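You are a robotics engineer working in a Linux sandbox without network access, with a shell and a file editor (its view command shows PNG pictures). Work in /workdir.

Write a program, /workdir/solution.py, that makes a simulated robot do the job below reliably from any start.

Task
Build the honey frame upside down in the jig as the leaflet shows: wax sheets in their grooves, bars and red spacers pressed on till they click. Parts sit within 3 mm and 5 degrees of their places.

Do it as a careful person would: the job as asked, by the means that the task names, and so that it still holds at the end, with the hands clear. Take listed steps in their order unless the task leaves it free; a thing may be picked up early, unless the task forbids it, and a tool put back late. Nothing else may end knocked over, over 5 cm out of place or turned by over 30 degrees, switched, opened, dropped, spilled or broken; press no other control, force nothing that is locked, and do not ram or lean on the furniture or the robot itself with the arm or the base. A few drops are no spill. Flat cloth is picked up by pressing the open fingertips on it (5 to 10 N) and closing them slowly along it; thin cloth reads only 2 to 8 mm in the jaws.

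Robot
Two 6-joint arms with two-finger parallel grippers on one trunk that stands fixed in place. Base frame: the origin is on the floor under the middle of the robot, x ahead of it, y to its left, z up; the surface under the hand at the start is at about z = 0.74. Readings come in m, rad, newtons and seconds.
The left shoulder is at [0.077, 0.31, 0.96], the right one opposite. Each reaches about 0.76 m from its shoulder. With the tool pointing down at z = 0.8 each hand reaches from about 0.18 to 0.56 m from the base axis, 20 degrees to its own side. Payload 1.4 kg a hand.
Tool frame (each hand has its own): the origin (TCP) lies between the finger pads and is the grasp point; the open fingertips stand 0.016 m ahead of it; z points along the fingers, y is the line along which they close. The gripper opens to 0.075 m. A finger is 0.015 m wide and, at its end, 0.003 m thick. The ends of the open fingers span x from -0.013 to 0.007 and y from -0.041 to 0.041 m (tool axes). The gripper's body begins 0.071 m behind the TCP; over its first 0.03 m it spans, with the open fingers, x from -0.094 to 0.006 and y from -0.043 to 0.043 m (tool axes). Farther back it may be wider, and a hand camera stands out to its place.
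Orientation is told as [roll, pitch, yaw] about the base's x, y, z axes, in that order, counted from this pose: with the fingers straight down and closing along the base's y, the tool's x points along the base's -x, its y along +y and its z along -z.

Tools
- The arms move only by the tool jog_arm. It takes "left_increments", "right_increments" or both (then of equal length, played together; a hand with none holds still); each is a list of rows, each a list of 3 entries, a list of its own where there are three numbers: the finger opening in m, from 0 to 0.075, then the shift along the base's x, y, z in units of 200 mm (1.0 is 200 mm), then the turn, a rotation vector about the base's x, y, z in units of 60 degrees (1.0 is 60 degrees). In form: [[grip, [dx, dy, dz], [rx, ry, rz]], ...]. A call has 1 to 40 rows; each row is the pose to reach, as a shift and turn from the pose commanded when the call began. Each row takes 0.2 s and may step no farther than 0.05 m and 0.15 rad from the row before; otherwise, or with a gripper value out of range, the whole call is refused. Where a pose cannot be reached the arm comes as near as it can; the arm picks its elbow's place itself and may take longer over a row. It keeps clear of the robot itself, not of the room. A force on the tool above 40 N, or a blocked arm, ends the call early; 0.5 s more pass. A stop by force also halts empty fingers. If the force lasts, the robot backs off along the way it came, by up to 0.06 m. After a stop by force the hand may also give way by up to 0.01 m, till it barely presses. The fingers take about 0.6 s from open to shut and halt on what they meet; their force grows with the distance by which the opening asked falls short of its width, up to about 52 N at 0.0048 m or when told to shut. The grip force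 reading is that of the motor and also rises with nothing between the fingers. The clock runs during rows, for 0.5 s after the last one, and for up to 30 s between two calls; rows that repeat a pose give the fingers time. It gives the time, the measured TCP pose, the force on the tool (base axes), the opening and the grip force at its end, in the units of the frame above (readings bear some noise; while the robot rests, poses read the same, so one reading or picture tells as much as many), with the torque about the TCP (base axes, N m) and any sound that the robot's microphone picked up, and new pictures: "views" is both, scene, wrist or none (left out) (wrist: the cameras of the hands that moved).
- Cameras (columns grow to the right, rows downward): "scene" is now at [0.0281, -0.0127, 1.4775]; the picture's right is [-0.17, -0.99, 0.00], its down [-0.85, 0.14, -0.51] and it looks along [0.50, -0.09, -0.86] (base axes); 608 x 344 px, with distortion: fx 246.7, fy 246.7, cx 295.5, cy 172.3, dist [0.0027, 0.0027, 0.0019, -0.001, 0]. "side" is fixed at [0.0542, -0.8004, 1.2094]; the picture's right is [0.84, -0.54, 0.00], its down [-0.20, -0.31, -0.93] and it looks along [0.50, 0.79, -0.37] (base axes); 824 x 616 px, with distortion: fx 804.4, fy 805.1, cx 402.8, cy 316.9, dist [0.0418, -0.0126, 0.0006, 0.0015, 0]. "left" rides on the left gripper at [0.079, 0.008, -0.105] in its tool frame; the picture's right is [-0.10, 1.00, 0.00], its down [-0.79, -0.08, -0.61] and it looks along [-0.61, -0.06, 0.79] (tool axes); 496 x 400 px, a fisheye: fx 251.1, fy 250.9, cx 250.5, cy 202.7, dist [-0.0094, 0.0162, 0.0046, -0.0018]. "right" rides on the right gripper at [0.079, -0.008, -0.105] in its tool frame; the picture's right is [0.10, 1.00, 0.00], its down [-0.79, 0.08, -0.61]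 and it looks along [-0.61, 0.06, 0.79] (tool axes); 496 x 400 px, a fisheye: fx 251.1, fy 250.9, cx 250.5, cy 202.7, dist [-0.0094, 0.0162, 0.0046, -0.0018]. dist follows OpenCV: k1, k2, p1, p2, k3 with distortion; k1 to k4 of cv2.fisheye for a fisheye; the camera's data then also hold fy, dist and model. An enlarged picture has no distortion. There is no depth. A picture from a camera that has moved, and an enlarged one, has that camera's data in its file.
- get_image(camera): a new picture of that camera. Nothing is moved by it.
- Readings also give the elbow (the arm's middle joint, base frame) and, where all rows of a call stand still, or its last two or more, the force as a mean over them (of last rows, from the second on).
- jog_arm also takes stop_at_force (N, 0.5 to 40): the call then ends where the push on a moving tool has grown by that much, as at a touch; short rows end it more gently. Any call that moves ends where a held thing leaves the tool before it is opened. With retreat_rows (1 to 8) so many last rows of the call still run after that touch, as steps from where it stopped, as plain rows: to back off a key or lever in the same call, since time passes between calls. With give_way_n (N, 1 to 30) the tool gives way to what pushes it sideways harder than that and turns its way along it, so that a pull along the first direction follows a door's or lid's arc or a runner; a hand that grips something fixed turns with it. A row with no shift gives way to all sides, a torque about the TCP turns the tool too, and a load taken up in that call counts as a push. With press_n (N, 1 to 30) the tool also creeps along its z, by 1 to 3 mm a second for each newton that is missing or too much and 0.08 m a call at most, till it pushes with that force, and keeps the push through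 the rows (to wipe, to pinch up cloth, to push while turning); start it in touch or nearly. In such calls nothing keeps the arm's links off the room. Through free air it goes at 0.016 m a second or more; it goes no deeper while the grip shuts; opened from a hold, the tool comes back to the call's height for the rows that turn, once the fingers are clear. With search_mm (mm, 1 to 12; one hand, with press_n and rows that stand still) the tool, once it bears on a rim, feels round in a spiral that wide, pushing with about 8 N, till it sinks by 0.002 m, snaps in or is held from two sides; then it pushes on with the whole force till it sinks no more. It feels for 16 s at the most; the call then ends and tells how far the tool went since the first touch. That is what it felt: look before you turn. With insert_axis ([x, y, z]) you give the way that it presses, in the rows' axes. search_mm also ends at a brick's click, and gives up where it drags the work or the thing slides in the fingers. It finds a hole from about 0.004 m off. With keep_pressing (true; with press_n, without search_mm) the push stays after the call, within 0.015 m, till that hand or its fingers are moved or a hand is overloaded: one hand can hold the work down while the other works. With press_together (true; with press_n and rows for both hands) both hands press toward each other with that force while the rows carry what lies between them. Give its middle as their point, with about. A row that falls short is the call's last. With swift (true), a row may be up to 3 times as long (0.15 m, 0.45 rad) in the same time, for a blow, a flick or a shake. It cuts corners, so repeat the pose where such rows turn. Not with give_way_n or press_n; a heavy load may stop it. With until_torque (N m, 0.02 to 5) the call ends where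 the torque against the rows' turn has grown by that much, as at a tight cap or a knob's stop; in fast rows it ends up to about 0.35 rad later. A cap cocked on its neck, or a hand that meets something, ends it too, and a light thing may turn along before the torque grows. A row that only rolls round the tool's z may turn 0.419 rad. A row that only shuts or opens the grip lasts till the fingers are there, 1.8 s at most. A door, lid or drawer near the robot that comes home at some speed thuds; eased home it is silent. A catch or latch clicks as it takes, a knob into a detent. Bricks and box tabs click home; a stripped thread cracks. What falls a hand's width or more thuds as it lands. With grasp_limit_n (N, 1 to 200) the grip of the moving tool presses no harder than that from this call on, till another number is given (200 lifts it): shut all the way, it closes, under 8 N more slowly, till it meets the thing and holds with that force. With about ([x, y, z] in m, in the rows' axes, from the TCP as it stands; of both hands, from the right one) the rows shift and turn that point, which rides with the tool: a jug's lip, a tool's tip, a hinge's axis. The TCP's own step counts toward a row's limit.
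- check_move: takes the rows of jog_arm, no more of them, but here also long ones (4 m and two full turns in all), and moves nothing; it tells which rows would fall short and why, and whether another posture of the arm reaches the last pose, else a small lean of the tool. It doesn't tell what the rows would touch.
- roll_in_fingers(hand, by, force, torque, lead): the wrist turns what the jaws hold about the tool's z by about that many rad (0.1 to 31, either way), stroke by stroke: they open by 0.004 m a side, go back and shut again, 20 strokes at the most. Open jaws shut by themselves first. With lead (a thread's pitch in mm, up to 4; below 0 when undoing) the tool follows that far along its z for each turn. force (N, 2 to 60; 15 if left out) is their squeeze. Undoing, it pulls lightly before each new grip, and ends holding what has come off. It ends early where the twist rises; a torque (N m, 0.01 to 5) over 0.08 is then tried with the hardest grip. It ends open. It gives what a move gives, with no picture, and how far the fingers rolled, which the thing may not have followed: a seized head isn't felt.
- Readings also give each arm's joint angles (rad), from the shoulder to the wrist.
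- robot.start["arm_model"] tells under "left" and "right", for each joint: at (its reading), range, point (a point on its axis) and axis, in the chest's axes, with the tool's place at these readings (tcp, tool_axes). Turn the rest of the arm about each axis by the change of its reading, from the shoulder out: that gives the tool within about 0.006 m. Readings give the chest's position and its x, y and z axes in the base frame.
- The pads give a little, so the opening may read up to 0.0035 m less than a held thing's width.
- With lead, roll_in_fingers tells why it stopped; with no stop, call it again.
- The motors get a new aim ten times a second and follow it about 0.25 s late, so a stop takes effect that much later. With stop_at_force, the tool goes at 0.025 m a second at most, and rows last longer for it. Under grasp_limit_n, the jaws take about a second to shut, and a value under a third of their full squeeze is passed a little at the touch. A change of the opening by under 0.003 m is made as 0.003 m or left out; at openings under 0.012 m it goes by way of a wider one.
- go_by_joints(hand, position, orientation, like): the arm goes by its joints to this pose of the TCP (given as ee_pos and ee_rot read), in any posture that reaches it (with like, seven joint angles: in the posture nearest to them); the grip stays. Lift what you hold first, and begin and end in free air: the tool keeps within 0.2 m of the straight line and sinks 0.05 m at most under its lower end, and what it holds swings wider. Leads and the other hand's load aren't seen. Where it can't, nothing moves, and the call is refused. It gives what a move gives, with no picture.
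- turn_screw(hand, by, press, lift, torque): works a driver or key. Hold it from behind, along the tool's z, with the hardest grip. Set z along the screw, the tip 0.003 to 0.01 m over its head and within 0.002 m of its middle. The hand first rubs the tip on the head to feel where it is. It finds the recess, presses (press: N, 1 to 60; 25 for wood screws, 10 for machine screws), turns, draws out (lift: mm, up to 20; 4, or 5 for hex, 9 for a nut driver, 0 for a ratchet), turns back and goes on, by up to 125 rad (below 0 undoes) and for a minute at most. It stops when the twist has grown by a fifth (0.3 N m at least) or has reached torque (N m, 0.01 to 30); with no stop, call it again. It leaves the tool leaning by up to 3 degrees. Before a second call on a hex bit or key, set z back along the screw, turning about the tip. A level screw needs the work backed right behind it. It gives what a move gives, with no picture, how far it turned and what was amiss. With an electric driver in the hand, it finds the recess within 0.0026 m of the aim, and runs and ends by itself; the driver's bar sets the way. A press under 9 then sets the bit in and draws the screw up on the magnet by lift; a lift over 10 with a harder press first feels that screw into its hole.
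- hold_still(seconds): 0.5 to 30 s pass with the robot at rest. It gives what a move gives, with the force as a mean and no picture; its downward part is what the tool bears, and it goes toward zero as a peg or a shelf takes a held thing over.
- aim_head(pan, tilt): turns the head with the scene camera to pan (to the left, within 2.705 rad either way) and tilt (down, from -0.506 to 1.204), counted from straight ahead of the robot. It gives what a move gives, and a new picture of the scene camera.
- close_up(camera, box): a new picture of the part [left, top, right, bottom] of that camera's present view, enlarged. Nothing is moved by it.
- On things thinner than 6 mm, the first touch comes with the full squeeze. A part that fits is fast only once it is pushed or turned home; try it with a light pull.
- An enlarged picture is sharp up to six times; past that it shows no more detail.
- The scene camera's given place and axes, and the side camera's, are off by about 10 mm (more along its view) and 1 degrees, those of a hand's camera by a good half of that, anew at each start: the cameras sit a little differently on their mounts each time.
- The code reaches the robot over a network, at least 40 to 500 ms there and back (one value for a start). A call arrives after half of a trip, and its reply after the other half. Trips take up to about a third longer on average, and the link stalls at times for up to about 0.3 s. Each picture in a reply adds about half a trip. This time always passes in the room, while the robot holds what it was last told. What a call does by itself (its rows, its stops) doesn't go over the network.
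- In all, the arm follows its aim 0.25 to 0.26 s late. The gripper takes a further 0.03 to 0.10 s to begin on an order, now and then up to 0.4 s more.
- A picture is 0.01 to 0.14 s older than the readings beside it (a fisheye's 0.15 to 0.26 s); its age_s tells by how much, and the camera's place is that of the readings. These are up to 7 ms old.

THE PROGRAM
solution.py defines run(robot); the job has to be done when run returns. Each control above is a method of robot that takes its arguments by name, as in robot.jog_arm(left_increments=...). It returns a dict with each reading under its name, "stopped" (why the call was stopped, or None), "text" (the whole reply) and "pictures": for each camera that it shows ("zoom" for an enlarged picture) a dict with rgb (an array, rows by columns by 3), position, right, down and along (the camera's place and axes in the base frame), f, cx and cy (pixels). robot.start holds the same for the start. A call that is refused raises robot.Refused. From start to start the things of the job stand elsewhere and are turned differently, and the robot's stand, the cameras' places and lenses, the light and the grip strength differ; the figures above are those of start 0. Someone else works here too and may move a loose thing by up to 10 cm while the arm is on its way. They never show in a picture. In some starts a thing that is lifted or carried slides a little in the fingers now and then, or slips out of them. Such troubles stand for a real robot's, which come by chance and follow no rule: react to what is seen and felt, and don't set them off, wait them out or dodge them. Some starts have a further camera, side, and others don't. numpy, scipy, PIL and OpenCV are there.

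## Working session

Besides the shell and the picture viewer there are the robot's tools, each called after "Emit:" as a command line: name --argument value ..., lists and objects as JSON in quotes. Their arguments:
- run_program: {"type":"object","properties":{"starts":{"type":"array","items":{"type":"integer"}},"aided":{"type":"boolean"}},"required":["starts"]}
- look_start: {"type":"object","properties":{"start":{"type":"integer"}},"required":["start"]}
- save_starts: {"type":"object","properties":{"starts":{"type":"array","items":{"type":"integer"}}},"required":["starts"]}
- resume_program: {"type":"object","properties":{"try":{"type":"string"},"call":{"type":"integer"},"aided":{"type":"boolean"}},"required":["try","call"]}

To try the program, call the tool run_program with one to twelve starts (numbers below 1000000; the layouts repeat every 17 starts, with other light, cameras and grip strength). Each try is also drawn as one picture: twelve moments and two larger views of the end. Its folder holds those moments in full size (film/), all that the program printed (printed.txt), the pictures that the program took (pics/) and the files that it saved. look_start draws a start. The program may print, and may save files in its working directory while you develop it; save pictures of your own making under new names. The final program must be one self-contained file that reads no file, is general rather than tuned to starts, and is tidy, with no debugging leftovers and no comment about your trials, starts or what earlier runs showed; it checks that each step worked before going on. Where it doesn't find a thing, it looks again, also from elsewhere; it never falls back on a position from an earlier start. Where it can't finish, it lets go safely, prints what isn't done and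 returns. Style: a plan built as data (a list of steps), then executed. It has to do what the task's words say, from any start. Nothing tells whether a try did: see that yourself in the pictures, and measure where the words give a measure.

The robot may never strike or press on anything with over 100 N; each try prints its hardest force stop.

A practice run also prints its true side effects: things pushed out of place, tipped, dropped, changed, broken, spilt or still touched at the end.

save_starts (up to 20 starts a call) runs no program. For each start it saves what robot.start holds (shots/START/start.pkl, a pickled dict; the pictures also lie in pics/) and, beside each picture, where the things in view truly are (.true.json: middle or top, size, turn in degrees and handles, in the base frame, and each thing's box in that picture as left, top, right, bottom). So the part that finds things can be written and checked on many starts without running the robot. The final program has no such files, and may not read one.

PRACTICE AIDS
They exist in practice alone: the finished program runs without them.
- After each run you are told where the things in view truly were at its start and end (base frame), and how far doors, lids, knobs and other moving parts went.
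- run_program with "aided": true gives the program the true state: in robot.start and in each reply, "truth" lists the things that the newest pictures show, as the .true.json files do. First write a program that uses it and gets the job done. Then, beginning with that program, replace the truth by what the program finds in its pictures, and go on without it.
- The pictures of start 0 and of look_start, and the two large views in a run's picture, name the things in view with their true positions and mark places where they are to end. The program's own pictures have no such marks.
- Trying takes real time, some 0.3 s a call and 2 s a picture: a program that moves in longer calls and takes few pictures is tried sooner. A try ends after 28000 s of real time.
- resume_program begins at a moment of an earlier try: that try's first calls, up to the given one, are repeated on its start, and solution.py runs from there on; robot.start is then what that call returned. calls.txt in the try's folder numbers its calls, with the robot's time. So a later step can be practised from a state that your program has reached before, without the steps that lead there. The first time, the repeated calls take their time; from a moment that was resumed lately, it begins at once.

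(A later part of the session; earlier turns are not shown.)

```bash
cd /workdir; cat src/j_work.py src/k_plan.py dev/lib.py dev/hooks.py dev/rec.py dev/study2.py tools/show.py tools/L.sh
```

```text
# ---------------------------------------------------------------- handling parts

class Hands(Cell):
    """Takes parts up, sets them down and presses them home."""

    def expect(self, part, cameras, basis):
        if not self.watch(part, cameras, basis):
            raise Trouble(f"the {part.name} is not seen where it should be")

    def expect_held(self, arm, cameras, wide=1.0, settling=np.zeros(3)):
        if not arm.holding():
            raise Trouble(f"the {arm.held.name} has left the fingers")
        self.expect(arm.held, cameras, np.c_[turned(arm.T, doubt((2, 0.8, 2), (1, 2, 1)) * wide), np.r_[0, 0, 0, settling]])

    def observers(self, arm, points, facing):
        """Brings the other hand's camera to bear on the points; gives all the cameras that are of use."""
        other = self.other(arm)
        T = self.vantage(other, points, 0.13, facing)
        way = None if T is None else self.route(other, other.joints(T))
        if way is None:
            return [arm, self.head]
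        other.travel(way)
        return [other, arm, self.head]

    def way_out(self, arm, part, T):
        """The best straight shift that takes the open hand from pose T clear of the part."""
        itself, room, best = Room([part]), self.room(arm, without=[part], alone=True), (-np.inf, None)
        for way in (Z, unit(Z - T[:3, 2]), -T[:3, 2], unit(Z - 0.4 * T[:3, 2]), unit(Z + 0.3 * T[:3, 2])):
            far = 0.025
            while far < 0.15 and itself.clearance(hand_balls(shifted(T, way * far), 0.0)) < 0.014:
                far += 0.005
            path = np.array([shifted(T, way * d) for d in np.linspace(0.005, far, 6)])
            qs = arm.joints(path)
            free = np.array([min(arm.clearance(room, q, arm.opening, enough=0.015, grace=8 * MM),
                                 itself.clearance(hand_balls(U, arm.opening), floor=-np.inf) + 5 * MM) for q, U in zip(qs, path)])
            merit = free.min() + free.mean() - 0.1 * far + 0.3 * min(slack(qs).min() - 0.05, 0)
            best = max(best, (merit, way * far), key=lambda option: option[0])
        return best[1]

    def grasp(self, part, hold):
        arm = hold.arm
        arm.opening = hold.width + 0.022
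        back = self.way_out(arm, part, part.T @ hold.tool)
        self.go(arm, shifted(part.T @ hold.tool, back))
        for mm in (3, 1, 1):
            self.expect(part, [arm, self.head], self.doubt_about(part, mm))
            hover = shifted(part.T @ hold.tool, back)
            miss = arm.miss(hover)
            if miss > 0.025:
                raise Trouble(f"the {part.name} has been moved")
            if miss > 3 * MM:
                arm.steady(hover, 3 * MM, 2)
            if miss < 8 * MM:
                break
        T = part.T @ hold.tool
        grounded = part.kind is not RED and hand_balls(T, hold.width)[:, 2].min() < TABLE_Z + 4 * MM
        near = shifted(T, Z * 4 * MM * grounded)
        arm.slide(near, 0.03)
        arm.steady(near, 1.5 * MM, 4, 0.2 if grounded else 0.6)
        if arm.miss(near) > 4 * MM:
            raise Trouble(f"the hand does not get to the {part.name}")
        if grounded:    # the fingertips rest on the table as they shut, to get as much of a low bar as they can
            for arm.opening in (hold.width + 0.014, hold.width + 0.008):
                arm.slide(T, force=-4.5 * Z, tremor=1.0, linger=7)
        arm.set_opening(0.0, grasp_limit_n=40)
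        if not max(hold.width - 0.004, 0.6 * MM) < arm.width < hold.width + 0.006:
            raise Trouble(f"the {part.name} is not between the fingers")
        arm.held, arm.grip, arm.clasp = part, inverse(arm.T) @ part.T, arm.width

    def let_go(self, arm):
        """Opens the hand and draws it away from what is nearest."""
        part = arm.held or min(self.parts, key=lambda near: Room([near]).distances(arm.T[None, :3, 3]).min())
        arm.held = None
        arm.set_opening(min(max(arm.width + 0.014, arm.opening), WIDE_OPEN))
        arm.withdraw(self.way_out(arm, part, arm.T))

    def bring(self, arm, T, speed=0.008, point=(0, 0, 0), **options):
        """Slides the held part to pose T."""
        arm.slide(T @ inverse(arm.grip), speed, point=apply(T, point), **options)

    def lift(self, arm, entry):
        """Lifts the held part free, upon which it tends to lie flat against the pads."""
        arm.withdraw(Z * (entry + 0.012))
        normal = arm.grip[:3, np.abs(arm.grip[1, :3]).argmax()]
        settling = np.cross(normal * np.sign(normal[1]), Y)
        arm.grip = screw(np.r_[0, 0, 0, 0.75 * settling], Z * PAD) @ arm.grip
        arm.arrange()
        self.expect_held(arm, [arm, self.head], 1.5, 0.3 * arm.T[:3, :3] @ settling)

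    def end_pose(self, arm, berth):
        end = letting_go(arm, self.room(arm, alone=True), arm.held, inverse(arm.grip), arm.width, berth)[1]
        if end is None:
            raise Trouble(f"the {arm.held.name} cannot be brought there as it is held")
        return end

    def hand_over(self, giver, meeting, seat):
        """Passes the held part to the other hand, which takes it as the seat needs."""
        part = giver.held
        self.go(giver, self.end_pose(giver, meeting) @ inverse(giver.grip))
        self.expect_held(giver, [giver, self.head])
        hold = hold_to_carry(self, [self.other(giver)], part, Berth(part.T, 0.0, aloft=True), seat)
        if hold is None:
            raise Trouble(f"the other hand cannot take the {part.name} over")
        self.grasp(part, hold)
        self.let_go(giver)
        self.expect_held(hold.arm, [*self.arms, self.head])

    def line_up(self, arm, target, cameras, tolerance):
        """Brings the held part to the target pose by sight."""
        for wide in (1.0, 0.3, 0.3, 0.3):
            self.expect_held(arm, cameras, wide)
            miss = arm.miss(target @ inverse(arm.grip))
            if miss < tolerance:
                break
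            arm.steady(target @ inverse(arm.grip), tolerance)
            if miss < 2 * tolerance and wide < 1:
                break

    def sink(self, arm, end, entry):
        """Feels the held part down towards the pose end, pushing a little where it sticks; gives the height left."""
        height, newtons = arm.held.T[2, 3] - end[2, 3], 0.0
        while height > 1.0 * MM and newtons < 3:
            step = min(0.02 if 0.022 < height < entry - 0.026 else 0.007, height)
            goal = shifted(end, Z * (height - step))
            self.bring(arm, goal, 0.008 + step / 3, tremor=0.7, force=-newtons * Z, linger=4)
            height, before = arm.held.T[2, 3] - end[2, 3], height
            if before - height < 0.3 * step:
                astray = arm.held.kind is WAX and arm.miss(goal @ inverse(arm.grip), 0) > 3.5 * MM
                newtons += 1.2 if height > 2.5 * MM and not astray else 3
        return height

    def put(self, arm, berth):
        """Brings the held part into a berth and keeps hold of it; gives the cameras that look on."""
        part, end = arm.held, self.end_pose(arm, berth)
        entry = berth.entry - (end - berth.T)[2, 3]
        hover = leaning = shifted(end, Z * (entry + 0.005))
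        notched, tight = part.kind is SIDE and berth.final, berth.final or part.kind in (SIDE, WAX)
        if notched:
            wall = self.bench.T[:3, 1] * (1 if apply(inverse(self.bench.T), end[:3, 3])[1] < -0.05 else -1)
            leaning = screw(np.r_[0, 0, 0, np.cross(Z, wall) * 4 * DEG], hover[:3, 3] + wall * 4.5 * MM) @ hover
            hover = shifted(leaning, -wall * 3 * MM)
        self.go(arm, shifted(hover, Z * 0.012) @ inverse(arm.grip))
        points = apply(shifted(end, Z * entry), part.feet)
        cameras = self.observers(arm, points, (end @ inverse(arm.grip))[:3, 1]) if tight else [arm, self.head]
        for _ in range(4):
            self.line_up(arm, hover, cameras, (part.kind.play if tight else 4) * MM)
            if notched:
                self.bring(arm, shifted(hover, -Z * 0.007), tremor=0.5)
                self.bring(arm, shifted(leaning, -Z * 0.009), tremor=0.7, force=0.7 * wall - Z, linger=6)
            if self.sink(arm, end, entry) < 4 * MM:
                return cameras
            self.bring(arm, shifted(hover, Z * 0.004), 0.02, tremor=0.5)
        raise Trouble(f"the {part.name} does not go in")

    def press(self, arm, clicks):
        """Pushes the held part down, harder and harder, till that many joints have clicked in all."""
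        T, point = arm.held.T, apply(inverse(arm.grip), Z * PAD) * (1, 1, 0)
        with contextlib.suppress(Blocked):
            for newtons in (7, 13, 17, 21, 25, 29):
                if self.clicks() >= clicks or arm.give(Z * newtons, apply(T, point)) > 0.12:
                    break
                self.bring(arm, T, point=point, force=-Z * newtons, tremor=0.4, linger=3)
        self.bring(arm, T, point=point, linger=4)

    def clicks(self):
        return sum(arm.clicks for arm in self.arms)


# ---------------------------------------------------------------- the job

@dataclass(frozen=True)
class Step:
    title: str
    kind: Kind
    seat: tuple    # of the middle of the part's underside, in mm from that of the jig


PLAN = [
    Step("lay the top bar in the jig, groove up", TOP, (0, 0, 20)),
    Step("press on the right side bar", SIDE, (0, -173.75, 20)),
    Step("press on the middle side bar", SIDE, (0, 0, 20)),
    Step("press on the left side bar", SIDE, (0, 173.75, 20)),
    Step("slide the left wax sheet into its grooves", WAX, (0, 86.9, 32)),
    Step("slide the right wax sheet into its grooves", WAX, (0, -86.9, 32)),
    Step("press on the bottom bar", BOTTOM, (0, 0, 150)),
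    Step("press on the left spacer", RED, (0, 189.3, 20)),
    Step("press on the right spacer", RED, (0, -189.3, 20)),
]
SETBACKS = 8    # how often things may go wrong before the robot gives up


class Builder(Hands):
    """Carries out the steps of a plan, checks each, and takes stock when something goes wrong."""

    def __init__(self, robot):
        super().__init__(robot)
        self.done = {}

    def seat(self, step):
        return Berth(self.bench.T @ place(*step.seat), step.kind.entry * MM, final=True)

    def choose(self, kind, seat):
        """The part to use: one in the hand or at the seat already, else the handiest."""
        free = [part for part in self.parts if part.kind is kind and not part.seated]
        if not free:
            raise Trouble(f"no {kind.name} is to be seen")
        in_hand = [arm.held for arm in self.arms]
        return min(free, key=lambda part: (part not in in_hand, part.off(seat.T)[0] > 0.01,
                                           np.linalg.norm(part.middle() - seat.T[:3, 3] + X * 0.2)))

    def deliver(self, part, seat):
        """Takes the part to its seat, by way of the table or the other hand if need be; gives the cameras that look on."""
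        for _ in range(4):
            source = None if self.holder(part) else where_it_lies(self, part)
            berth, hold = next_leg(self, part, source, seat)
            if source:
                self.grasp(part, hold)
                self.lift(hold.arm, source.entry)
            if berth.aloft:
                self.hand_over(hold.arm, berth, seat)
                berth = seat
            cameras = self.put(self.holder(part), berth)
            if berth is seat:
                return cameras
            self.let_go(hold.arm)
            part.T = part.nearest_twin(berth.T)
            self.expect(part, cameras, part.kind.loose(3))
        raise Trouble(f"the {part.name} cannot be brought to its place")

    def press_again(self, part, clicks):
        """Takes hold of a part at its seat anew and presses it till that many joints have clicked."""
        for point in part.kind.presses:
            hold = self.clicks() < clicks and hold_to_press(self, part, vec(*point) * MM)
            if hold:
                self.grasp(part, hold)
                self.press(hold.arm, clicks)
                self.let_go(hold.arm)

    def mend(self, spot):
        """Presses home again what was heard to come apart, beginning near the spot."""
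        clicks = sum(bool(step.kind.presses) for step in self.done)
        for part in sorted(self.done.values(), key=lambda part: np.linalg.norm(part.middle() - spot)):
            self.press_again(part, clicks)

    def carry_out(self, step):
        seat, cameras = self.seat(step), [self.head]
        part = self.choose(step.kind, seat)
        clicks = sum(bool(made.kind.presses) for made in [*self.done, step])
        if self.holder(part) or part.off(seat.T)[0] > 3 * MM:
            cameras = self.deliver(part, seat)
            if step.kind.presses:
                self.press(self.holder(part), clicks)
            self.let_go(self.holder(part))
        part.T = part.nearest_twin(seat.T)
        self.press_again(part, clicks)
        self.expect(part, cameras, doubt(1.5, 1))
        distance, angle = part.off(seat.T)
        if distance > 3 * MM or angle > 4 * DEG:
            raise Trouble(f"the {part.name} is {distance / MM:.1f} mm and {angle / DEG:.1f} degrees from its place")
        if step.kind not in (WAX, RED):
            part.T = part.nearest_twin(seat.T)
        part.seated, self.done[step] = True, part
        self.mend(part.middle())

    def take_stock(self):
        """Gets the empty hands out of the way and makes sure where all the parts are."""
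        for arm in self.arms:
            arm.set_opening(arm.opening)
            if arm.held and not arm.holding():
                self.parts.remove(arm.held)
                arm.held = None
            if not arm.held and not self.parked(arm):
                if arm.clearance(self.room(arm, alone=True), arm.q) < 0.01:
                    self.let_go(arm)
                self.park(arm)
        if any(arm.held for arm in self.arms):
            return
        for part in [part for part in self.parts if not part.seated]:
            if not self.watch(part, [self.head], part.kind.loose(2)):
                self.parts.remove(part)
        view = self.table_view()
        for kind in (TOP, BOTTOM, RED, RED):
            if sum(part.kind is kind for part in self.parts) < sum(step.kind is kind for step in PLAN):
                part = self.find(kind, view)
                self.parts += [part] * (part is not None)

    def execute(self, plan):
        self.survey()
        for setback in range(SETBACKS):
            try:
                if setback:
                    self.take_stock()
                for step in plan:
                    if step not in self.done:
                        self.carry_out(step)
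                        print("done:", step.title)
                break
            except Trouble as trouble:
                print("setback:", trouble)
        for arm in self.arms:
            self.park(arm)
        for step in plan:
            if step not in self.done:
                print("NOT DONE:", step.title)


def run(robot):
    Builder(robot).execute(PLAN)
import sys,pickle,time,glob,json
for _f in sorted(glob.glob('/workdir/src/[a-y]_*.py')): exec(compile(open(_f).read(),_f,'exec'))
np.set_printoptions(precision=2,suppress=True,linewidth=170)
def draw(v,groups,scale=2,gain=1.2):
    im=cv2.resize(np.clip(v.rgb*gain,0,255).astype(np.uint8),None,fx=scale,fy=scale,interpolation=cv2.INTER_CUBIC)
    for g in groups:
        if g.view is not v: continue
        uv=v.project(apply(g.body.T,g.local))[0]; m=g.matches(1.2).max(1)/g.worth if hasattr(g,'quality') else np.zeros(len(uv))
        for u,k in zip(uv,m):
            cv2.circle(im,tuple(np.rint(((u+0.5)*scale-0.5)*16).astype(int)),18,(0,60,255) if k>0.4 else (255,0,60),-1,cv2.LINE_AA,4)
    return im
def tile(ims,n,out):
    h=max(i.shape[0] for i in ims); w=max(i.shape[1] for i in ims); W=np.zeros((h*((len(ims)+n-1)//n),w*n,3),np.uint8)
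    for k,i in enumerate(ims): W[(k//n)*h:(k//n)*h+i.shape[0],(k%n)*w:(k%n)*w+i.shape[1]]=i
    cv2.imwrite(out,W[...,::-1])
def read_pose(r,h): return pose(r[h+'_ee_pos'],Rotation.from_euler('xyz',r[h+'_ee_rot']).as_matrix()@DOWN)
def true_things(s):
    seen={}
    for f in glob.glob(f'/workdir/shots/{s%17}/pics/*.true.json'):
        for th in json.load(open(f))['things']: seen[(th['name'],tuple(th['centre']))]=th
    return [seen[k] for k in sorted(seen)]
def true_world(s):
    th=true_things(s); y0=min(t['centre'][1] for t in th if t['name']=='side bar')-0.285
    B=[Body('bench',BENCH,pose((.465,y0,.74)))]
    for t in th:
        sh={'frame spacer':SPACER,'grooved top bar':TOP_BAR,'side bar':SIDE_BAR,'thin bottom bar':BOTTOM_BAR,'wax foundation sheet':SHEET}.get(t['name'])
        if sh: B.append(Body(t['name'],sh,pose((*t['centre'][:2],t['foot_top_z'][0]),turn(Z*(t['yaw']+90)*DEG))))
    return B
# development-only instrumentation, exec'd after lib.py inside a try
import os,builtins,traceback
LOG=open('log.txt','w',buffering=1); COUNT=[0]; CLOCK=[0]; LAST=[None]; TRUTH=[None]; SAVE=[True]; GROUPS=[[]]
def note(*a): builtins.print(f'{CLOCK[0]:6.1f}',*a,file=LOG)
CELL_=[None]
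def print(*a):
    if a[0]=='setback:' and CELL_[0].bench: pickle.dump(dump(CELL_[0]),open(f'setback{CLOCK[0]:.0f}.pkl','wb'))
    note('PRINT',*a)
    if a[0]!='done:': builtins.print(f'{CLOCK[0]:.0f}',*[str(x)[:110] for x in a])
SC=np.array([1e3]*3+[180/np.pi]*3)
def A(v,p=1): return np.array2string(np.asarray(v),precision=p,suppress_small=True,max_line_width=200).replace('  ',' ').replace('  ',' ').replace('[ ','[')
def snap(groups,views=None):
    views=views or list(dict.fromkeys(g.view for g in groups))
    if views:
        COUNT[0]+=1; ims=[draw(v,groups,1,1.15) for v in views]
        W=np.zeros((max(i.shape[0] for i in ims),sum(i.shape[1] for i in ims),3),np.uint8); x=0
        for i in ims: W[:i.shape[0],x:x+i.shape[1]]=i; x+=i.shape[1]
        cv2.imwrite(f'v{COUNT[0]:03d}.jpg',W[...,::-1],[1,85])
    return f'v{COUNT[0]:03d}'
def wrap(cls,name,after=None,before=None):
    glob_=isinstance(cls,dict); f=cls[name] if glob_ else getattr(cls,name)
    def g(*a,**k):
        b=before(*a,**k) if before else None
        r=f(*a,**k)
        if after: after(r,b,*a,**k)
        return r
    if glob_: cls[name]=g
    else: setattr(cls,name,g)
def inb(cell,T): return A(gap(np.eye(4),inverse(cell.bench.T)@T)*SC)
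def share(groups):
    n=sum(g.matches(1.2).max(1).sum() for g in groups); w=sum(g.worth.sum() for g in groups); return f'{n/max(w,1):.2f}/{w:.0f}'
def fit_a(g,b,views,targets,*a,**k): FITS[0]+=1; GROUPS[0]=g; GROUPS[1:]=[{t:agreement(g,t) for t in targets if isinstance(t,Part)},{v:share([x for x in g if x.view is v and not (isinstance(x.body,Part) and not x.body.seated)]) for v in views},{t:share([x for x in g if x.body is t]) for t in targets}] if k.get('wide') is False else [{},{},{}]
FITS=[0]; wrap(globals(),'fit',fit_a)
def vdump(v): return {k_:(cv2.imencode('.png',v_)[1] if k_=='rgb' else v_) for k_,v_ in v.__dict__.items() if k_!='smooth'}
def dump(c):
    cams={}
    for cam in [c.head]+c.arms:
        d={k:v for k,v in cam.__dict__.items() if k not in('robot','whole','fingers','palm','links','held')}
        d['whole']={k:v for k,v in cam.whole.__dict__.items() if k not in('smooth','rgb')}; h=getattr(cam,'held',None); d['held']=c.parts.index(h) if h in c.parts else None; cams[cam.name]=d
    return dict(cams=cams,parts=[(p.kind.name,p.T,p.seated) for p in c.parts],bench=c.bench.T,backdrop=[b.T for b in c.backdrop if b.name=='backdrop'],truth=TRUTH[0],clock=CLOCK[0])
def look_b(c,shots,doubts,**k):
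    FITS[0]=0
    return ([cam.eye() for cam,v in shots],{p:p.T.copy() for p in doubts},time.process_time(),SAVE[0] and pickle.dumps(dict(dump(c),shots=[(cam.name,vdump(v)) for cam,v in shots if v],doubts=[(c.parts.index(p),b) for p,b in doubts.items() if p in c.parts])))
def look_a(found,b,c,shots,doubts,**k):
    t=time.process_time()-b[2]; groups=GROUPS[0]
    n=snap(groups,[v for cam,v in shots if v])
    s=' '.join(f"{cam.name[0]}:{GROUPS[2].get(v)} d{np.linalg.norm(gap(e,cam.eye())[:3])*1e3:.1f}" for (cam,v),e in zip(shots,b[0]) if v)
    note(n,s,*[f"| {p.name} {'' if p in found else 'NOT '}{GROUPS[1].get(p,0):.2f} {GROUPS[3].get(p)} {inb(c,p.T)} mv{np.linalg.norm(gap(T,p.T)[:3])*1e3:.1f}" for p,T in b[1].items()],f'f{FITS[0]} t{t:.1f}')
    if SAVE[0]: open(f'{n}.pkl','wb').write(b[3])
wrap(Cell,'look',look_a,look_b)
wrap(Cell,'find_lens',lambda g,b,c,arm: note(snap(g),'lens',arm.name,share(g),A(gap(b,arm.lens)*SC)),lambda c,arm:arm.lens.copy())
wrap(Cell,'find_bench',lambda g,b,c,v: note(snap(g),'bench',f'{agreement(g,c.bench):.2f}',A(gap(np.eye(4),c.bench.T)*SC)))
wrap(Cell,'find',lambda p,b,c,kind,*a,**k: note('find',kind.name,p and inb(c,p.T),p and truth(c,p)))
def route_a(w,b,c,arm,goal,*a,**k):
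    t=time.process_time()-b
    if w is None or t>2.5: note('route',arm.name,None if w is None else len(w),f't{t:.1f}')
wrap(Cell,'route',route_a,lambda *a,**k:time.process_time())
def read_a(r,b,arm,reply):
    CLOCK[0]=reply['clock']; LAST[0]=reply
    for line in reply['text'].split('\n'):
        if not line.startswith(('left_','right_','clock','chest','head pan','left joints','right joints','truth','picture','stops so far')) and line.strip(): note('   >>',line[:260])
wrap(Arm,'read',read_a)
def g6(a,b): return A(gap(a,b)*SC)
def st(arm): return f"w{arm.width*1e3:.1f} F{A(arm.force)}"
wrap(Arm,'steady',lambda r,b,a,T,*k,**kw: note('  steady',a.name[0],g6(T,a.T),f'miss{a.miss(T)*1e3:.1f}',st(a),f'{CLOCK[0]-b:.0f}s'),lambda *a,**k:CLOCK[0])
wrap(Arm,'slide',lambda r,b,a,T,*k,**kw: (a.held and 'point' in kw) or note('  slide',a.name[0],g6(T,a.T),f'miss{a.miss(T)*1e3:.1f}',st(a)))
wrap(Arm,'travel',lambda r,b,a,qs,*k,**kw: note('  travel',a.name[0],len(qs),A(qs[-1],2),A((a.q-qs[-1])*1e3,0),st(a)))
wrap(Arm,'set_opening',lambda r,b,a,o,**kw: note('  jaws',a.name[0],f'{o*1e3:.0f}',st(a),LAST[0][a.name+'_grip_force']))
KINDS={'frame spacer':RED,'grooved top bar':TOP,'side bar':SIDE,'thin bottom bar':BOTTOM,'wax foundation sheet':WAX}
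def truth(cell,part):
    """true pose of the thing nearest to part, in the bench frame (aided runs)"""
    th=[t for t in (TRUTH[0] or []) if KINDS.get(t['name']) is part.kind]
    if not th: return ''
    y0=round((cell.bench.T[1,3]+0.03)/0.05)*0.05-0.03; c=apply(inverse(cell.bench.T),part.middle())
    t=min(th,key=lambda t:np.linalg.norm(np.array(t['centre'])-(0.465,y0,.74)-c))
    return f"TRUE {A((np.array(t['centre'])-(0.465,y0,.74))*1e3)} yaw {t['yaw']} tilt {t['tilt']} est {A(c*1e3)}"
class Tap:
    def __init__(s,r): s._r=r; s.start=r.start; s.Refused=r.Refused; s.n=0
    def __getattr__(s,n):
        f=getattr(s._r,n)
        def g(**k):
            r=f(**k); s.n+=1
            if r.get('truth'): TRUTH[0]=r['truth']['things'] if isinstance(r['truth'],dict) else r['truth']
            return r
        return g
def desc(h,p):
    if not h: return 'NONE'
    T=p.T@h.tool; return f"{h.arm.name[0]}{h.cost:.2f}@{(apply(h.tool,Z*.01)*1e3).round().astype(int).tolist()} w{h.width*1e3:.0f} t{np.degrees(np.arccos(-T[2,2])):.0f} k{np.degrees(np.arcsin(abs(T[2,1]))):.0f}".replace(', ',',')
def lag(a):
    g=gap(chain(a.side,a.q)[0],chain(a.side,a.aim)[0]); return f'{np.linalg.norm(g[:3]):.3f} {np.linalg.norm(g[3:]):.2f}'
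wrap(Hands,'bring',lambda r,b,c,arm,T,*a,**k: note('    part',inb(c,arm.held.T),A(k['force']) if 'force' in k else '',st(arm),*(['lag',lag(arm)] if np.linalg.norm(k.get('force',0))>5 else [])))
for _n in ('grasp','lift','put','press','let_go','hand_over'):
    wrap(Hands,_n,(lambda n:lambda r,b,c,*a,**k: note('==',n,'done',f'clicks {c.clicks()}' if n=='press' else '',truth(c,b) if b else ''))(_n),lambda c,x,*a,**k: x if isinstance(x,Part) else x.held)
wrap(globals(),'next_leg',lambda r,b,c,p,src,seat: note('#####',p.name,'SEAT' if r[0] is seat else 'via',inb(c,r[0].T),desc(r[1],p),f't{time.process_time()-b:.1f}'),lambda *a:time.process_time())
wrap(globals(),'hold_to_press',lambda h,b,c,p,pt: note('### press',p.name,A(pt*1e3),desc(h,p)))
wrap(Cell,'__init__',lambda r,b,c,robot: CELL_.__setitem__(0,c))
_run=run
LAYOUT=[None]; SETUP=[lambda s:None]
def run(robot):
    for k in range(17):
        if np.allclose(pickle.load(open(f'/workdir/shots/{k}/start.pkl','rb'))['right_ee_pos'],robot.start['right_ee_pos'],atol=0.004): LAYOUT[0]=k
    note('layout',LAYOUT[0]); SETUP[0](LAYOUT[0])
    try: _run(Tap(robot))
    except BaseException: note(traceback.format_exc()); raise
    finally: note('END cpu',round(time.process_time()))
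exec(open('/workdir/dev/lib.py').read())
KN={k.name:k for k in (TOP,SIDE,WAX,BOTTOM,RED)}
class _Fake: start=pickle.load(open('/workdir/shots/0/start.pkl','rb'))
class _Bare:
    def bare(s,p): return True
def vload(vd):
    v=View.__new__(View); v.__dict__.update(vd)
    if 'rgb' in vd: v.rgb=cv2.imdecode(v.rgb,1); v.smooth=cv2.GaussianBlur(v.rgb.astype(np.float32),(0,0),0.8)
    return v
def load(f):
    """cell, shots, doubts, raw"""
    d=pickle.load(open(f,'rb')); c=Builder(_Fake); c.bench=Body('bench',BENCH,d['bench'],False); c.table=_Bare()
    c.backdrop=[Body("backdrop",[box((0,100),(0,30),(-50,290),"unknown")],T) for T in d['backdrop']]+[Body('wall',WALL,c.bench.T)]
    for n,T,seated in d['parts']: p=Part(KN[n],T); p.seated=seated; c.parts.append(p)
    cams={x.name:x for x in [c.head]+c.arms}
    for n,cd in d['cams'].items():
        cams[n].__dict__.update(cd); cams[n].whole=vload(cd['whole']); cams[n].held=None if cd['held'] is None else c.parts[cd['held']]
    for a in c.arms: a.arrange()
    return c,[(cams[n],vload(vd)) for n,vd in d.get('shots',())],{c.parts[i]:b for i,b in d.get('doubts',())},d
exec(open('/workdir/dev/lib.py').read())
class Fake:
    def __init__(s,k): s.start=pickle.load(open(f'/workdir/shots/{k}/start.pkl','rb'))
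class Bare:
    def bare(s,p): return True
KIND={'frame spacer':RED,'grooved top bar':TOP,'side bar':SIDE,'thin bottom bar':BOTTOM,'wax foundation sheet':WAX}
def fake_cell(s):
    c=Builder(Fake(s)); W=true_world(s); c.bench=Body('bench',BENCH,W[0].T,False); c.parts=[Part(KIND[b.name],b.T) for b in W[1:]]; c.backdrop=[Body('wall',WALL,c.bench.T)]; c.table=Bare()
    return c
def desc(h,p):
    if not h: return 'NONE'
    T=p.T@h.tool; return f"{h.arm.name[0]}{h.cost:.1f}@{(apply(h.tool,Z*.01)*1e3).round().astype(int).tolist()[1:]}w{h.width*1e3:.0f}t{np.degrees(np.arccos(-T[2,2])):.0f}k{np.degrees(np.arcsin(abs(T[2,1]))):.0f}".replace(', ',',').replace('k0','')
if __name__=='__main__':
  which=eval(sys.argv[1])
  for s in map(int,sys.argv[2:]):
    c=fake_cell(s); out=[]; t=time.time()
    for i,step in enumerate(PLAN):
        seat=c.seat(step); p=c.choose(step.kind,seat); o=''; src=Berth(p.T,.025 if p.kind in(SIDE,WAX) else .01); B=None
        try:
          for _ in range(3*(i in which)):
            if src.aloft: B,h=seat,hold_to_carry(c,[c.other(h.arm)],p,src,seat)
            else: B,h=next_leg(c,p,src,seat)
            o+=desc(h,p); p.T=B.T; src=B
            if B is seat:
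                o+='s%.2f'%max(slack(h.arm.joints(seat.T@tw@h.tool)) for tw in TWINS); break
            g=gap(np.eye(4),inverse(c.bench.T)@B.T); o+=f'>({g[0]*1e3:.0f},{g[1]*1e3:.0f},{np.degrees(g[5]):.0f}{",air%.0f"%np.degrees(np.arccos(B.T[2,2])) if B.aloft else ""})'
        except Trouble: o+='NONE'
        if o: out.append(o)
        p.T=seat.T; p.seated=True
    print(s,round(c.bench.T[1,3],2),' | '.join(out),f'{time.time()-t:.0f}s',flush=True)
# usage: show.py run ncols scale ids...
import sys,cv2,numpy as np,glob
d=glob.glob('/workdir/runs/'+sys.argv[1]+'*')[0] if '_' not in sys.argv[1] else '/workdir/runs/'+sys.argv[1]
import os
if os.path.exists("/tmp/o.png"): os.remove("/tmp/o.png")
ims=[cv2.imread(f'{d}/v{int(k):03d}.jpg') for k in sys.argv[4:]]; s=float(sys.argv[3]); n=int(sys.argv[2])
ims=[cv2.resize(i,None,fx=s,fy=s,interpolation=cv2.INTER_AREA) for i in ims]
for i,k in zip(ims,sys.argv[4:]): cv2.putText(i,k,(3,14),0,.5,(0,255,255),1)
rows=[]
for r in range(0,len(ims),n):
    h=max(i.shape[0] for i in ims[r:r+n]); rows.append(np.hstack([np.pad(i,((0,h-i.shape[0]),(0,0),(0,0))) for i in ims[r:r+n]]))
w=max(r.shape[1] for r in rows); cv2.imwrite('/tmp/o.png',np.vstack([np.pad(r,((0,0),(0,w-r.shape[1]),(0,0))) for r in rows]))
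#!/bin/bash
# L.sh run start t0 t1
awk -v a=$3 -v b=$4 '$1+0>=a && $1+0<=b' /workdir/runs/$1_start$2/log.txt | sed -E 's/\[-0\. -0\. -0\.\]//; s/ +/ /g; s/-0\. /0 /g; s/\. / /g; s/\.\]/]/g' | cut -c1-${5:-190}
```

View /workdir/start0/pics/000_side.png

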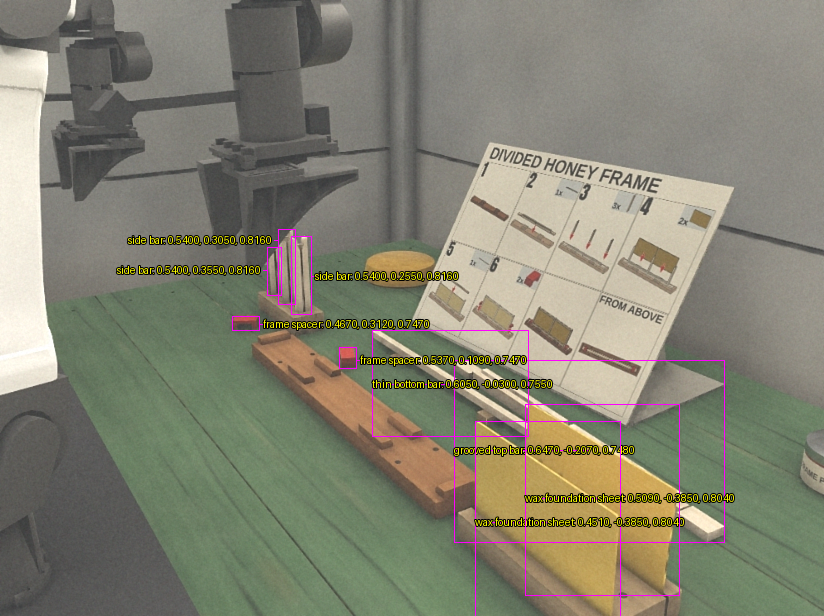

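```bash
cd /workdir; ls runs | tail -12; ls runs/025_start4 | grep -v '^v' ; grep -h -n "leant" runs/025_start*/log.txt | cut -c1-200 | head -40; du -sh runs; df -h . | tail -1
```

```text
024_start10
024_start14
024_start6
024_start7
025_start10
025_start11
025_start12
025_start15
025_start3
025_start4
025_start6
025_start8
calls.txt
film
film.png
log.txt
pics
printed.txt
setback1046.pkl
setback1108.pkl
setback1157.pkl
setback450.pkl
solution.py
649:1677.5    >> the right forearm leant on something, up to 6 N
654:1679.4    >> the right forearm leant on something, up to 6 N
656:1680.7    >> the right forearm leant on something, up to 6 N
658:1682.1    >> the right forearm leant on something, up to 7 N
660:1684.9    >> the right forearm leant on something, up to 6 N
279: 873.3    >> the left forearm leant on something, up to 12 N
283: 876.2    >> the left forearm leant on something, up to 12 N
285: 877.9    >> the left forearm leant on something, up to 11 N
287: 881.0    >> the left forearm leant on something, up to 11 N
296: 905.6    >> the left forearm leant on something, up to 12 N
300: 908.5    >> the left forearm leant on something, up to 11 N
302: 910.2    >> the left forearm leant on something, up to 11 N
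304: 913.1    >> the left forearm leant on something, up to 11 N
383:1024.2    >> the right forearm leant on something, up to 4 N
384:1028.0    >> the right forearm leant on something, up to 6 N
386:1030.6    >> the right forearm leant on something, up to 6 N
388:1034.4    >> the right forearm leant on something, up to 10 N
389:1038.2    >> the right forearm leant on something, up to 10 N
390:1042.0    >> the right forearm leant on something, up to 9 N
391:1045.8    >> the right forearm leant on something, up to 10 N
394:1047.2    >> the right forearm leant on something, up to 8 N
396:1053.2    >> the right forearm leant on something, up to 7 N
398:1054.6    >> the right forearm leant on something, up to 6 N
400:1056.2    >> the right forearm leant on something, up to 9 N
402:1059.4    >> the right forearm leant on something, up to 8 N
410:1086.6    >> the right forearm leant on something, up to 5 N
411:1090.3    >> the right forearm leant on something, up to 9 N
413:1092.9    >> the right forearm leant on something, up to 8 N
415:1096.7    >> the right forearm leant on something, up to 11 N
416:1100.4    >> the right forearm leant on something, up to 10 N
418:1104.2    >> the right forearm leant on something, up to 9 N
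419:1108.0    >> the right forearm leant on something, up to 11 N
422:1109.4    >> the right forearm leant on something, up to 6 N
424:1110.9    >> the right forearm leant on something, up to 6 N
426:1112.4    >> the right forearm leant on something, up to 7 N
428:1115.0    >> the right forearm leant on something, up to 6 N
2.5G	runs
/dev/vda        252G  3.9G   78G   5% /
```

```bash
cd /workdir; tools/L.sh 025 15 840 930 170; echo; tools/L.sh 025 11 1650 1690 170; echo; tools/L.sh 025 4 990 1050 170; ls runs/025_start4/film runs/025_start15/film; head -5 runs/025_start15/calls.txt
```

```text
 841.2 part [1.1 -0.5 150.3 0.2 -0.3 -0.2] w9.2 F[1.7 -1.4 0.1]
 841.2 == put done TRUE [0 -2 155] yaw -90.0 tilt 1 est [1.1 -0.5 155.2]
 843.3 part [1.5 1.4 148.9 0.5 -0.4 0 ] [0 0 -7] w9.2 F[-3.6 -0.2 5.2] lag 0.028 0.08
 845.7 part [2.3 1.7 147.7 0.9 -0.2 -0.1] [0 0 -13] w9.2 F[-1.7 0.6 9.5] lag 0.050 0.15
 848.0 part [1.7 2.4 147.2 1 -0.2 0 ] [0 0 -17] w9.2 F[-0.5 -0.9 13.5] lag 0.064 0.19
 850.3 >> heard: snap
 850.3 part [1.7 3 146.6 1 -0.2 0 ] [0 0 -21] w9.2 F[-3.1 0.2 18.5] lag 0.079 0.24
 853.8 part [1.2 -0.1 150.5 0.2 -0.4 -0.3] w9.2 F[2 0.3 -1.2]
 853.8 == press done clicks 4 TRUE [1 0 155] yaw -90.0 tilt 1 est [1.1 -0.1 155.4]
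 855.5 jaws l 23 w23.2 F[-0.9 0.7 -1.1] 0.0
 858.4 slide l [1.4 1.2 0.9 0.1 -0.2 -0.2] miss1.8 w23.2 F[6.4 -1.4 1 ]
 858.4 == let_go done TRUE [0 0 155] yaw -90.0 tilt 0 est [1.1 -0.1 155.4]
 858.4 v046 r:0.74/257 d1.1 l:0.78/105 d1.7 s:0.68/184 d0.6 | bottom bar 0.69 0.77/93 [-0.1 0.2 150.3 0 -0.4 -0.2] mv0.4 f5 t0.6
 858.4 PRINT done: press on the bottom bar
 858.4 ##### spacer SEAT [0 189.3 20 0 0 0 ] l0.32@[0,0,12] w37 t35 k0 t0.5
 873.3 >> the left forearm leant on something, up to 12 N
 873.3 travel l 3 [-0.22 0.72 0.38 -0.88 -0.63 1.25] [4 -68 -34 -83 -7 -5] w59.2 F[-2.3 0.4 6.5]
 873.3 v047 l:0.99/3 d4.9 s:0.99/9 d0.4 | spacer 0.88 0.94/57 [-143 36 0 0 0 -27.9] mv1.2 f2 t0.1
 873.3 PRINT setback: the spacer has been moved
 876.2 >> the left forearm leant on something, up to 12 N
 876.2 jaws l 59 w59.2 F[-1.6 -0.1 6.1] 0.0
 877.9 >> the left forearm leant on something, up to 11 N
 877.9 jaws l 73 w73.2 F[0 -0.2 5.8] 0.0
 881.0 >> the left forearm leant on something, up to 11 N
 881.0 slide l [-1.5 -0.2 2.1 0.1 0.2 -0.2] miss1.6 w73.2 F[-4.3 -0.2 -0.8]
 881.0 == let_go done 
 887.5 travel l 2 [0.59 -0.04 0.22 -0.18 0 0.01] [2 12 1 0 -14 2] w73.2 F[0.5 -0.8 -2.1]
 889.0 jaws r 15 w15.3 F[-0.1 -0.5 0.6] 0.2
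 896.2 travel r 1 [-0.59 -0.04 0.22 -0.18 0 -0.01] [11 3 4 -2 -2 -8] w15.3 F[-0.3 1 -2.1]
 896.2 v048 s:0.80/191 d1.3 | spacer 0.75 0.84/34 [191.1 252.6 0 0 0 53.5] mv1.7 f3 t0.1
 896.2 v049 s:0.99/21 d0.4 | spacer 0.83 0.94/31 [-143 35.9 0 0 0 -28.1] mv0.1 f2 t0.0
 896.2 ##### spacer SEAT [0 189.3 20 0 0 0 ] l0.32@[0,0,12] w37 t35 k0 t0.6
 905.6 >> the left forearm leant on something, up to 12 N
 905.6 travel l 2 [-0.22 0.72 0.39 -0.88 -0.63 1.24] [12 -71 -42 -67 11 -1] w59.4 F[-0.5 0.5 5.7]
 905.6 v050 l:0.58/8 d3.6 s:1.00/9 d0.6 | spacer 0.90 0.96/61 [-143.2 35.8 0 0 0 -28 ] mv0.2 f2 t0.1
 905.6 PRINT setback: the spacer has been moved
 908.5 >> the left forearm leant on something, up to 11 N
 908.5 jaws l 59 w59.4 F[-0.9 1 6.3] 0.1
 910.2 >> the left forearm leant on something, up to 11 N
 910.2 jaws l 73 w73.4 F[-0.3 0.6 6.4] 0.0
 913.1 >> the left forearm leant on something, up to 11 N
 913.1 slide l [-0.5 0.3 3.7 0.1 -0.2 -0.2] miss1.3 w73.4 F[-2.3 0.1 -0.3]
 913.1 == let_go done 
 919.6 travel l 2 [0.59 -0.04 0.22 -0.18 0 0.01] [-10 11 0 -3 -7 14] w73.4 F[0.5 -0.2 -1.9]
 921.1 jaws r 15 w15.3 F[0.2 0.6 -1.2] 0.1
 921.1 v051 s:0.81/191 d0.5 | spacer 0.73 0.81/34 [191.1 252.5 0 0 0 53.7] mv0.1 f3 t0.1
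 921.1 v052 s:0.99/22 d0.4 | spacer 0.84 0.95/31 [-143.1 35.8 0 0 0 -28.1] mv0.1 f2 t0.0
 921.1 ##### spacer SEAT [0 189.3 20 0 0 0 ] l0.32@[0,0,12] w37 t35 k0 t0.6

1650.8 jaws l 33 w33.2 F[1.6 -3.2 -0.3] 0.1
1653.5 slide l [2 -0.3 -0.6 0.2 0.1 0.2] miss2.0 w33.2 F[3.7 -6.7 -1.4]
1653.5 == let_go done TRUE [-88 -4 7] yaw -90.0 tilt 0 est [-87.7 -3.4 7.2]
1653.5 v076 l:0.72/172 d1.5 s:0.00/0 d0.0 | spacer 0.89 0.98/41 [-88.1 -3.2 0 0 0 -0.1] mv3.7 f3 t0.3
1653.5 ##### spacer SEAT [0 -189.3 20 0 0 0 ] r0.60@[0,0,12] w37 t35 k0 t0.8
1664.5 travel l 2 [0.59 -0.04 0.22 -0.18 0 0.01] [-10 9 -10 0 12 8] w33.2 F[0 -1.9 -1.5]
1677.5 >> the right forearm leant on something, up to 6 N
1677.5 >> heard: pop
1677.5 travel r 4 [0.08 0.6 0.62 -1.3 0.65 -1.68] [1 -44 -23 -32 -12 5] w59.1 F[-2.5 0.5 4.3]
1677.5 v077 r:0.72/80 d2.6 s:0.55/80 d12.5 | spacer 0.73 0.82/59 [-88.2 -3.3 0 0 0 -0.5] mv0.1 f8 t0.4
1677.5 PRINT setback: the spacer has been moved
1679.4 >> the right forearm leant on something, up to 6 N
1679.4 jaws l 33 w33.2 F[1.3 0 0.3] 0.0
1680.7 >> the right forearm leant on something, up to 6 N
1680.7 jaws r 59 w59.1 F[-1.9 0.1 4.6] 0.1
1682.1 >> the right forearm leant on something, up to 7 N
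1682.1 jaws r 73 w73.2 F[-1.9 0 4.2] 0.1
1684.9 >> the right forearm leant on something, up to 6 N
1684.9 >> heard: snap
1684.9 slide r [-0.4 1.5 2 0 0 0.2] miss1.7 w73.2 F[0.5 -0.3 -0.8]
1684.9 == let_go done 

 992.3 part [-0.3 189.1 22.3 0.7 -0.5 179.9] w36.3 F[-4.2 0.8 1.4]
 994.5 part [-0.2 189.1 22.6 0.6 -0.5 179.9] w36.3 F[1.7 1.1 0.9]
 996.9 part [-0.6 188.8 22.1 0.7 -0.5 179.8] [0 0 -1.2] w36.3 F[-2.5 0.3 3.3]
 996.9 == put done TRUE [1 190 29] yaw 90.0 tilt 0 est [-0.6 188.8 29.5]
 999.0 part [-0.6 190.5 20.3 -1.2 2.1 -180 ] [0 0 -7] w36.3 F[-1.7 -0.3 5.5] lag 0.028 0.08
1001.4 part [-0.9 191.3 19.2 0.7 -2.5 179.6] [0 0 -13] w36.3 F[-0.3 0.1 10.8] lag 0.052 0.15
1003.8 >> heard: snap
1003.8 part [-1.8 191.6 17.5 1.1 -2.9 179.5] [0 0 -17] w36.3 F[-2.2 0.3 14.8] lag 0.066 0.20
1007.5 part [-0.6 189 21.4 0.6 -1.5 179.7] w36.3 F[1.1 1.3 -1.4]
1007.5 == press done clicks 5 TRUE [0 190 28] yaw 90.0 tilt 1 est [-0.6 188.9 28.8]
1009.1 jaws l 50 w50.3 F[1.2 0.7 -0.8] 0.0
1011.9 slide l [1.4 -0.7 2.4 0.6 -0.1 -0.1] miss1.7 w50.3 F[-0.9 -0.4 -0.7]
1011.9 == let_go done TRUE [1 190 28] yaw 90.0 tilt 0 est [-0.6 188.9 28.8]
1011.9 v060 r:0.69/156 d1.3 l:0.76/106 d1.6 s:0.71/29 d1.2 | spacer 0.89 0.95/63 [0.1 190.1 20.5 -0.6 -0.1 -180 ] mv0.9 f4 t0.4
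1011.9 PRINT done: press on the left spacer
1011.9 ##### spacer SEAT [0 -189.3 20 0 0 0 ] r0.71@[0,0,12] w37 t25 k0 t0.7
1019.6 travel r 2 [0.79 1.01 -0.34 -0.79 0.46 -1.71] [4 -17 -13 14 -12 8] w59.3 F[-0.1 1.8 2 ]
1019.6 v061 r:1.00/1 d0.5 s:0.00/0 d1.0 | spacer 0.79 0.84/60 [-132.2 163 0 0 0 48.9] mv1.0 f2 t0.1
1024.2 >> the right forearm leant on something, up to 4 N
1028.0 >> the right forearm leant on something, up to 6 N
1028.0 steady r [3 2.5 5.8 0.3 -0.7 0 ] miss4.2 w59.3 F[1.8 1.8 0.2] 8s
1030.6 >> the right forearm leant on something, up to 6 N
1030.6 slide r [13.9 11.1 25.3 3.2 -3.5 -0.2] miss19.4 w59.3 F[-0.9 -1.3 4.3]
1034.4 >> the right forearm leant on something, up to 10 N
1038.2 >> the right forearm leant on something, up to 10 N
1042.0 >> the right forearm leant on something, up to 9 N
1045.8 >> the right forearm leant on something, up to 10 N
1045.8 steady r [17.6 13.3 25.1 3.7 -3.8 -0.4] miss23.3 w59.3 F[-2.6 -2.2 3.1] 15s
1045.8 PRINT setback: the hand does not get to the spacer
1047.2 >> the right forearm leant on something, up to 8 N
1047.2 jaws l 50 w50.3 F[0.5 -0.1 -0.8] 0.0
runs/025_start15/film:
00_0s.png
01_39s.png
02_81s.png
03_130s.png
04_189s.png
05_279s.png
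06_436s.png
07_604s.png
08_794s.png
09_937s.png
10_1107s.png
11_1258s.png

runs/025_start4/film:
00_0s.png
01_35s.png
02_79s.png
03_123s.png
04_196s.png
05_285s.png
06_360s.png
07_499s.png
08_689s.png
09_852s.png
10_997s.png
11_1168s.png
1 3.0 s jog_arm
2 4.5 s jog_arm
3 4.9 s close_up
4 7.1 s jog_arm
5 7.5 s close_up
```

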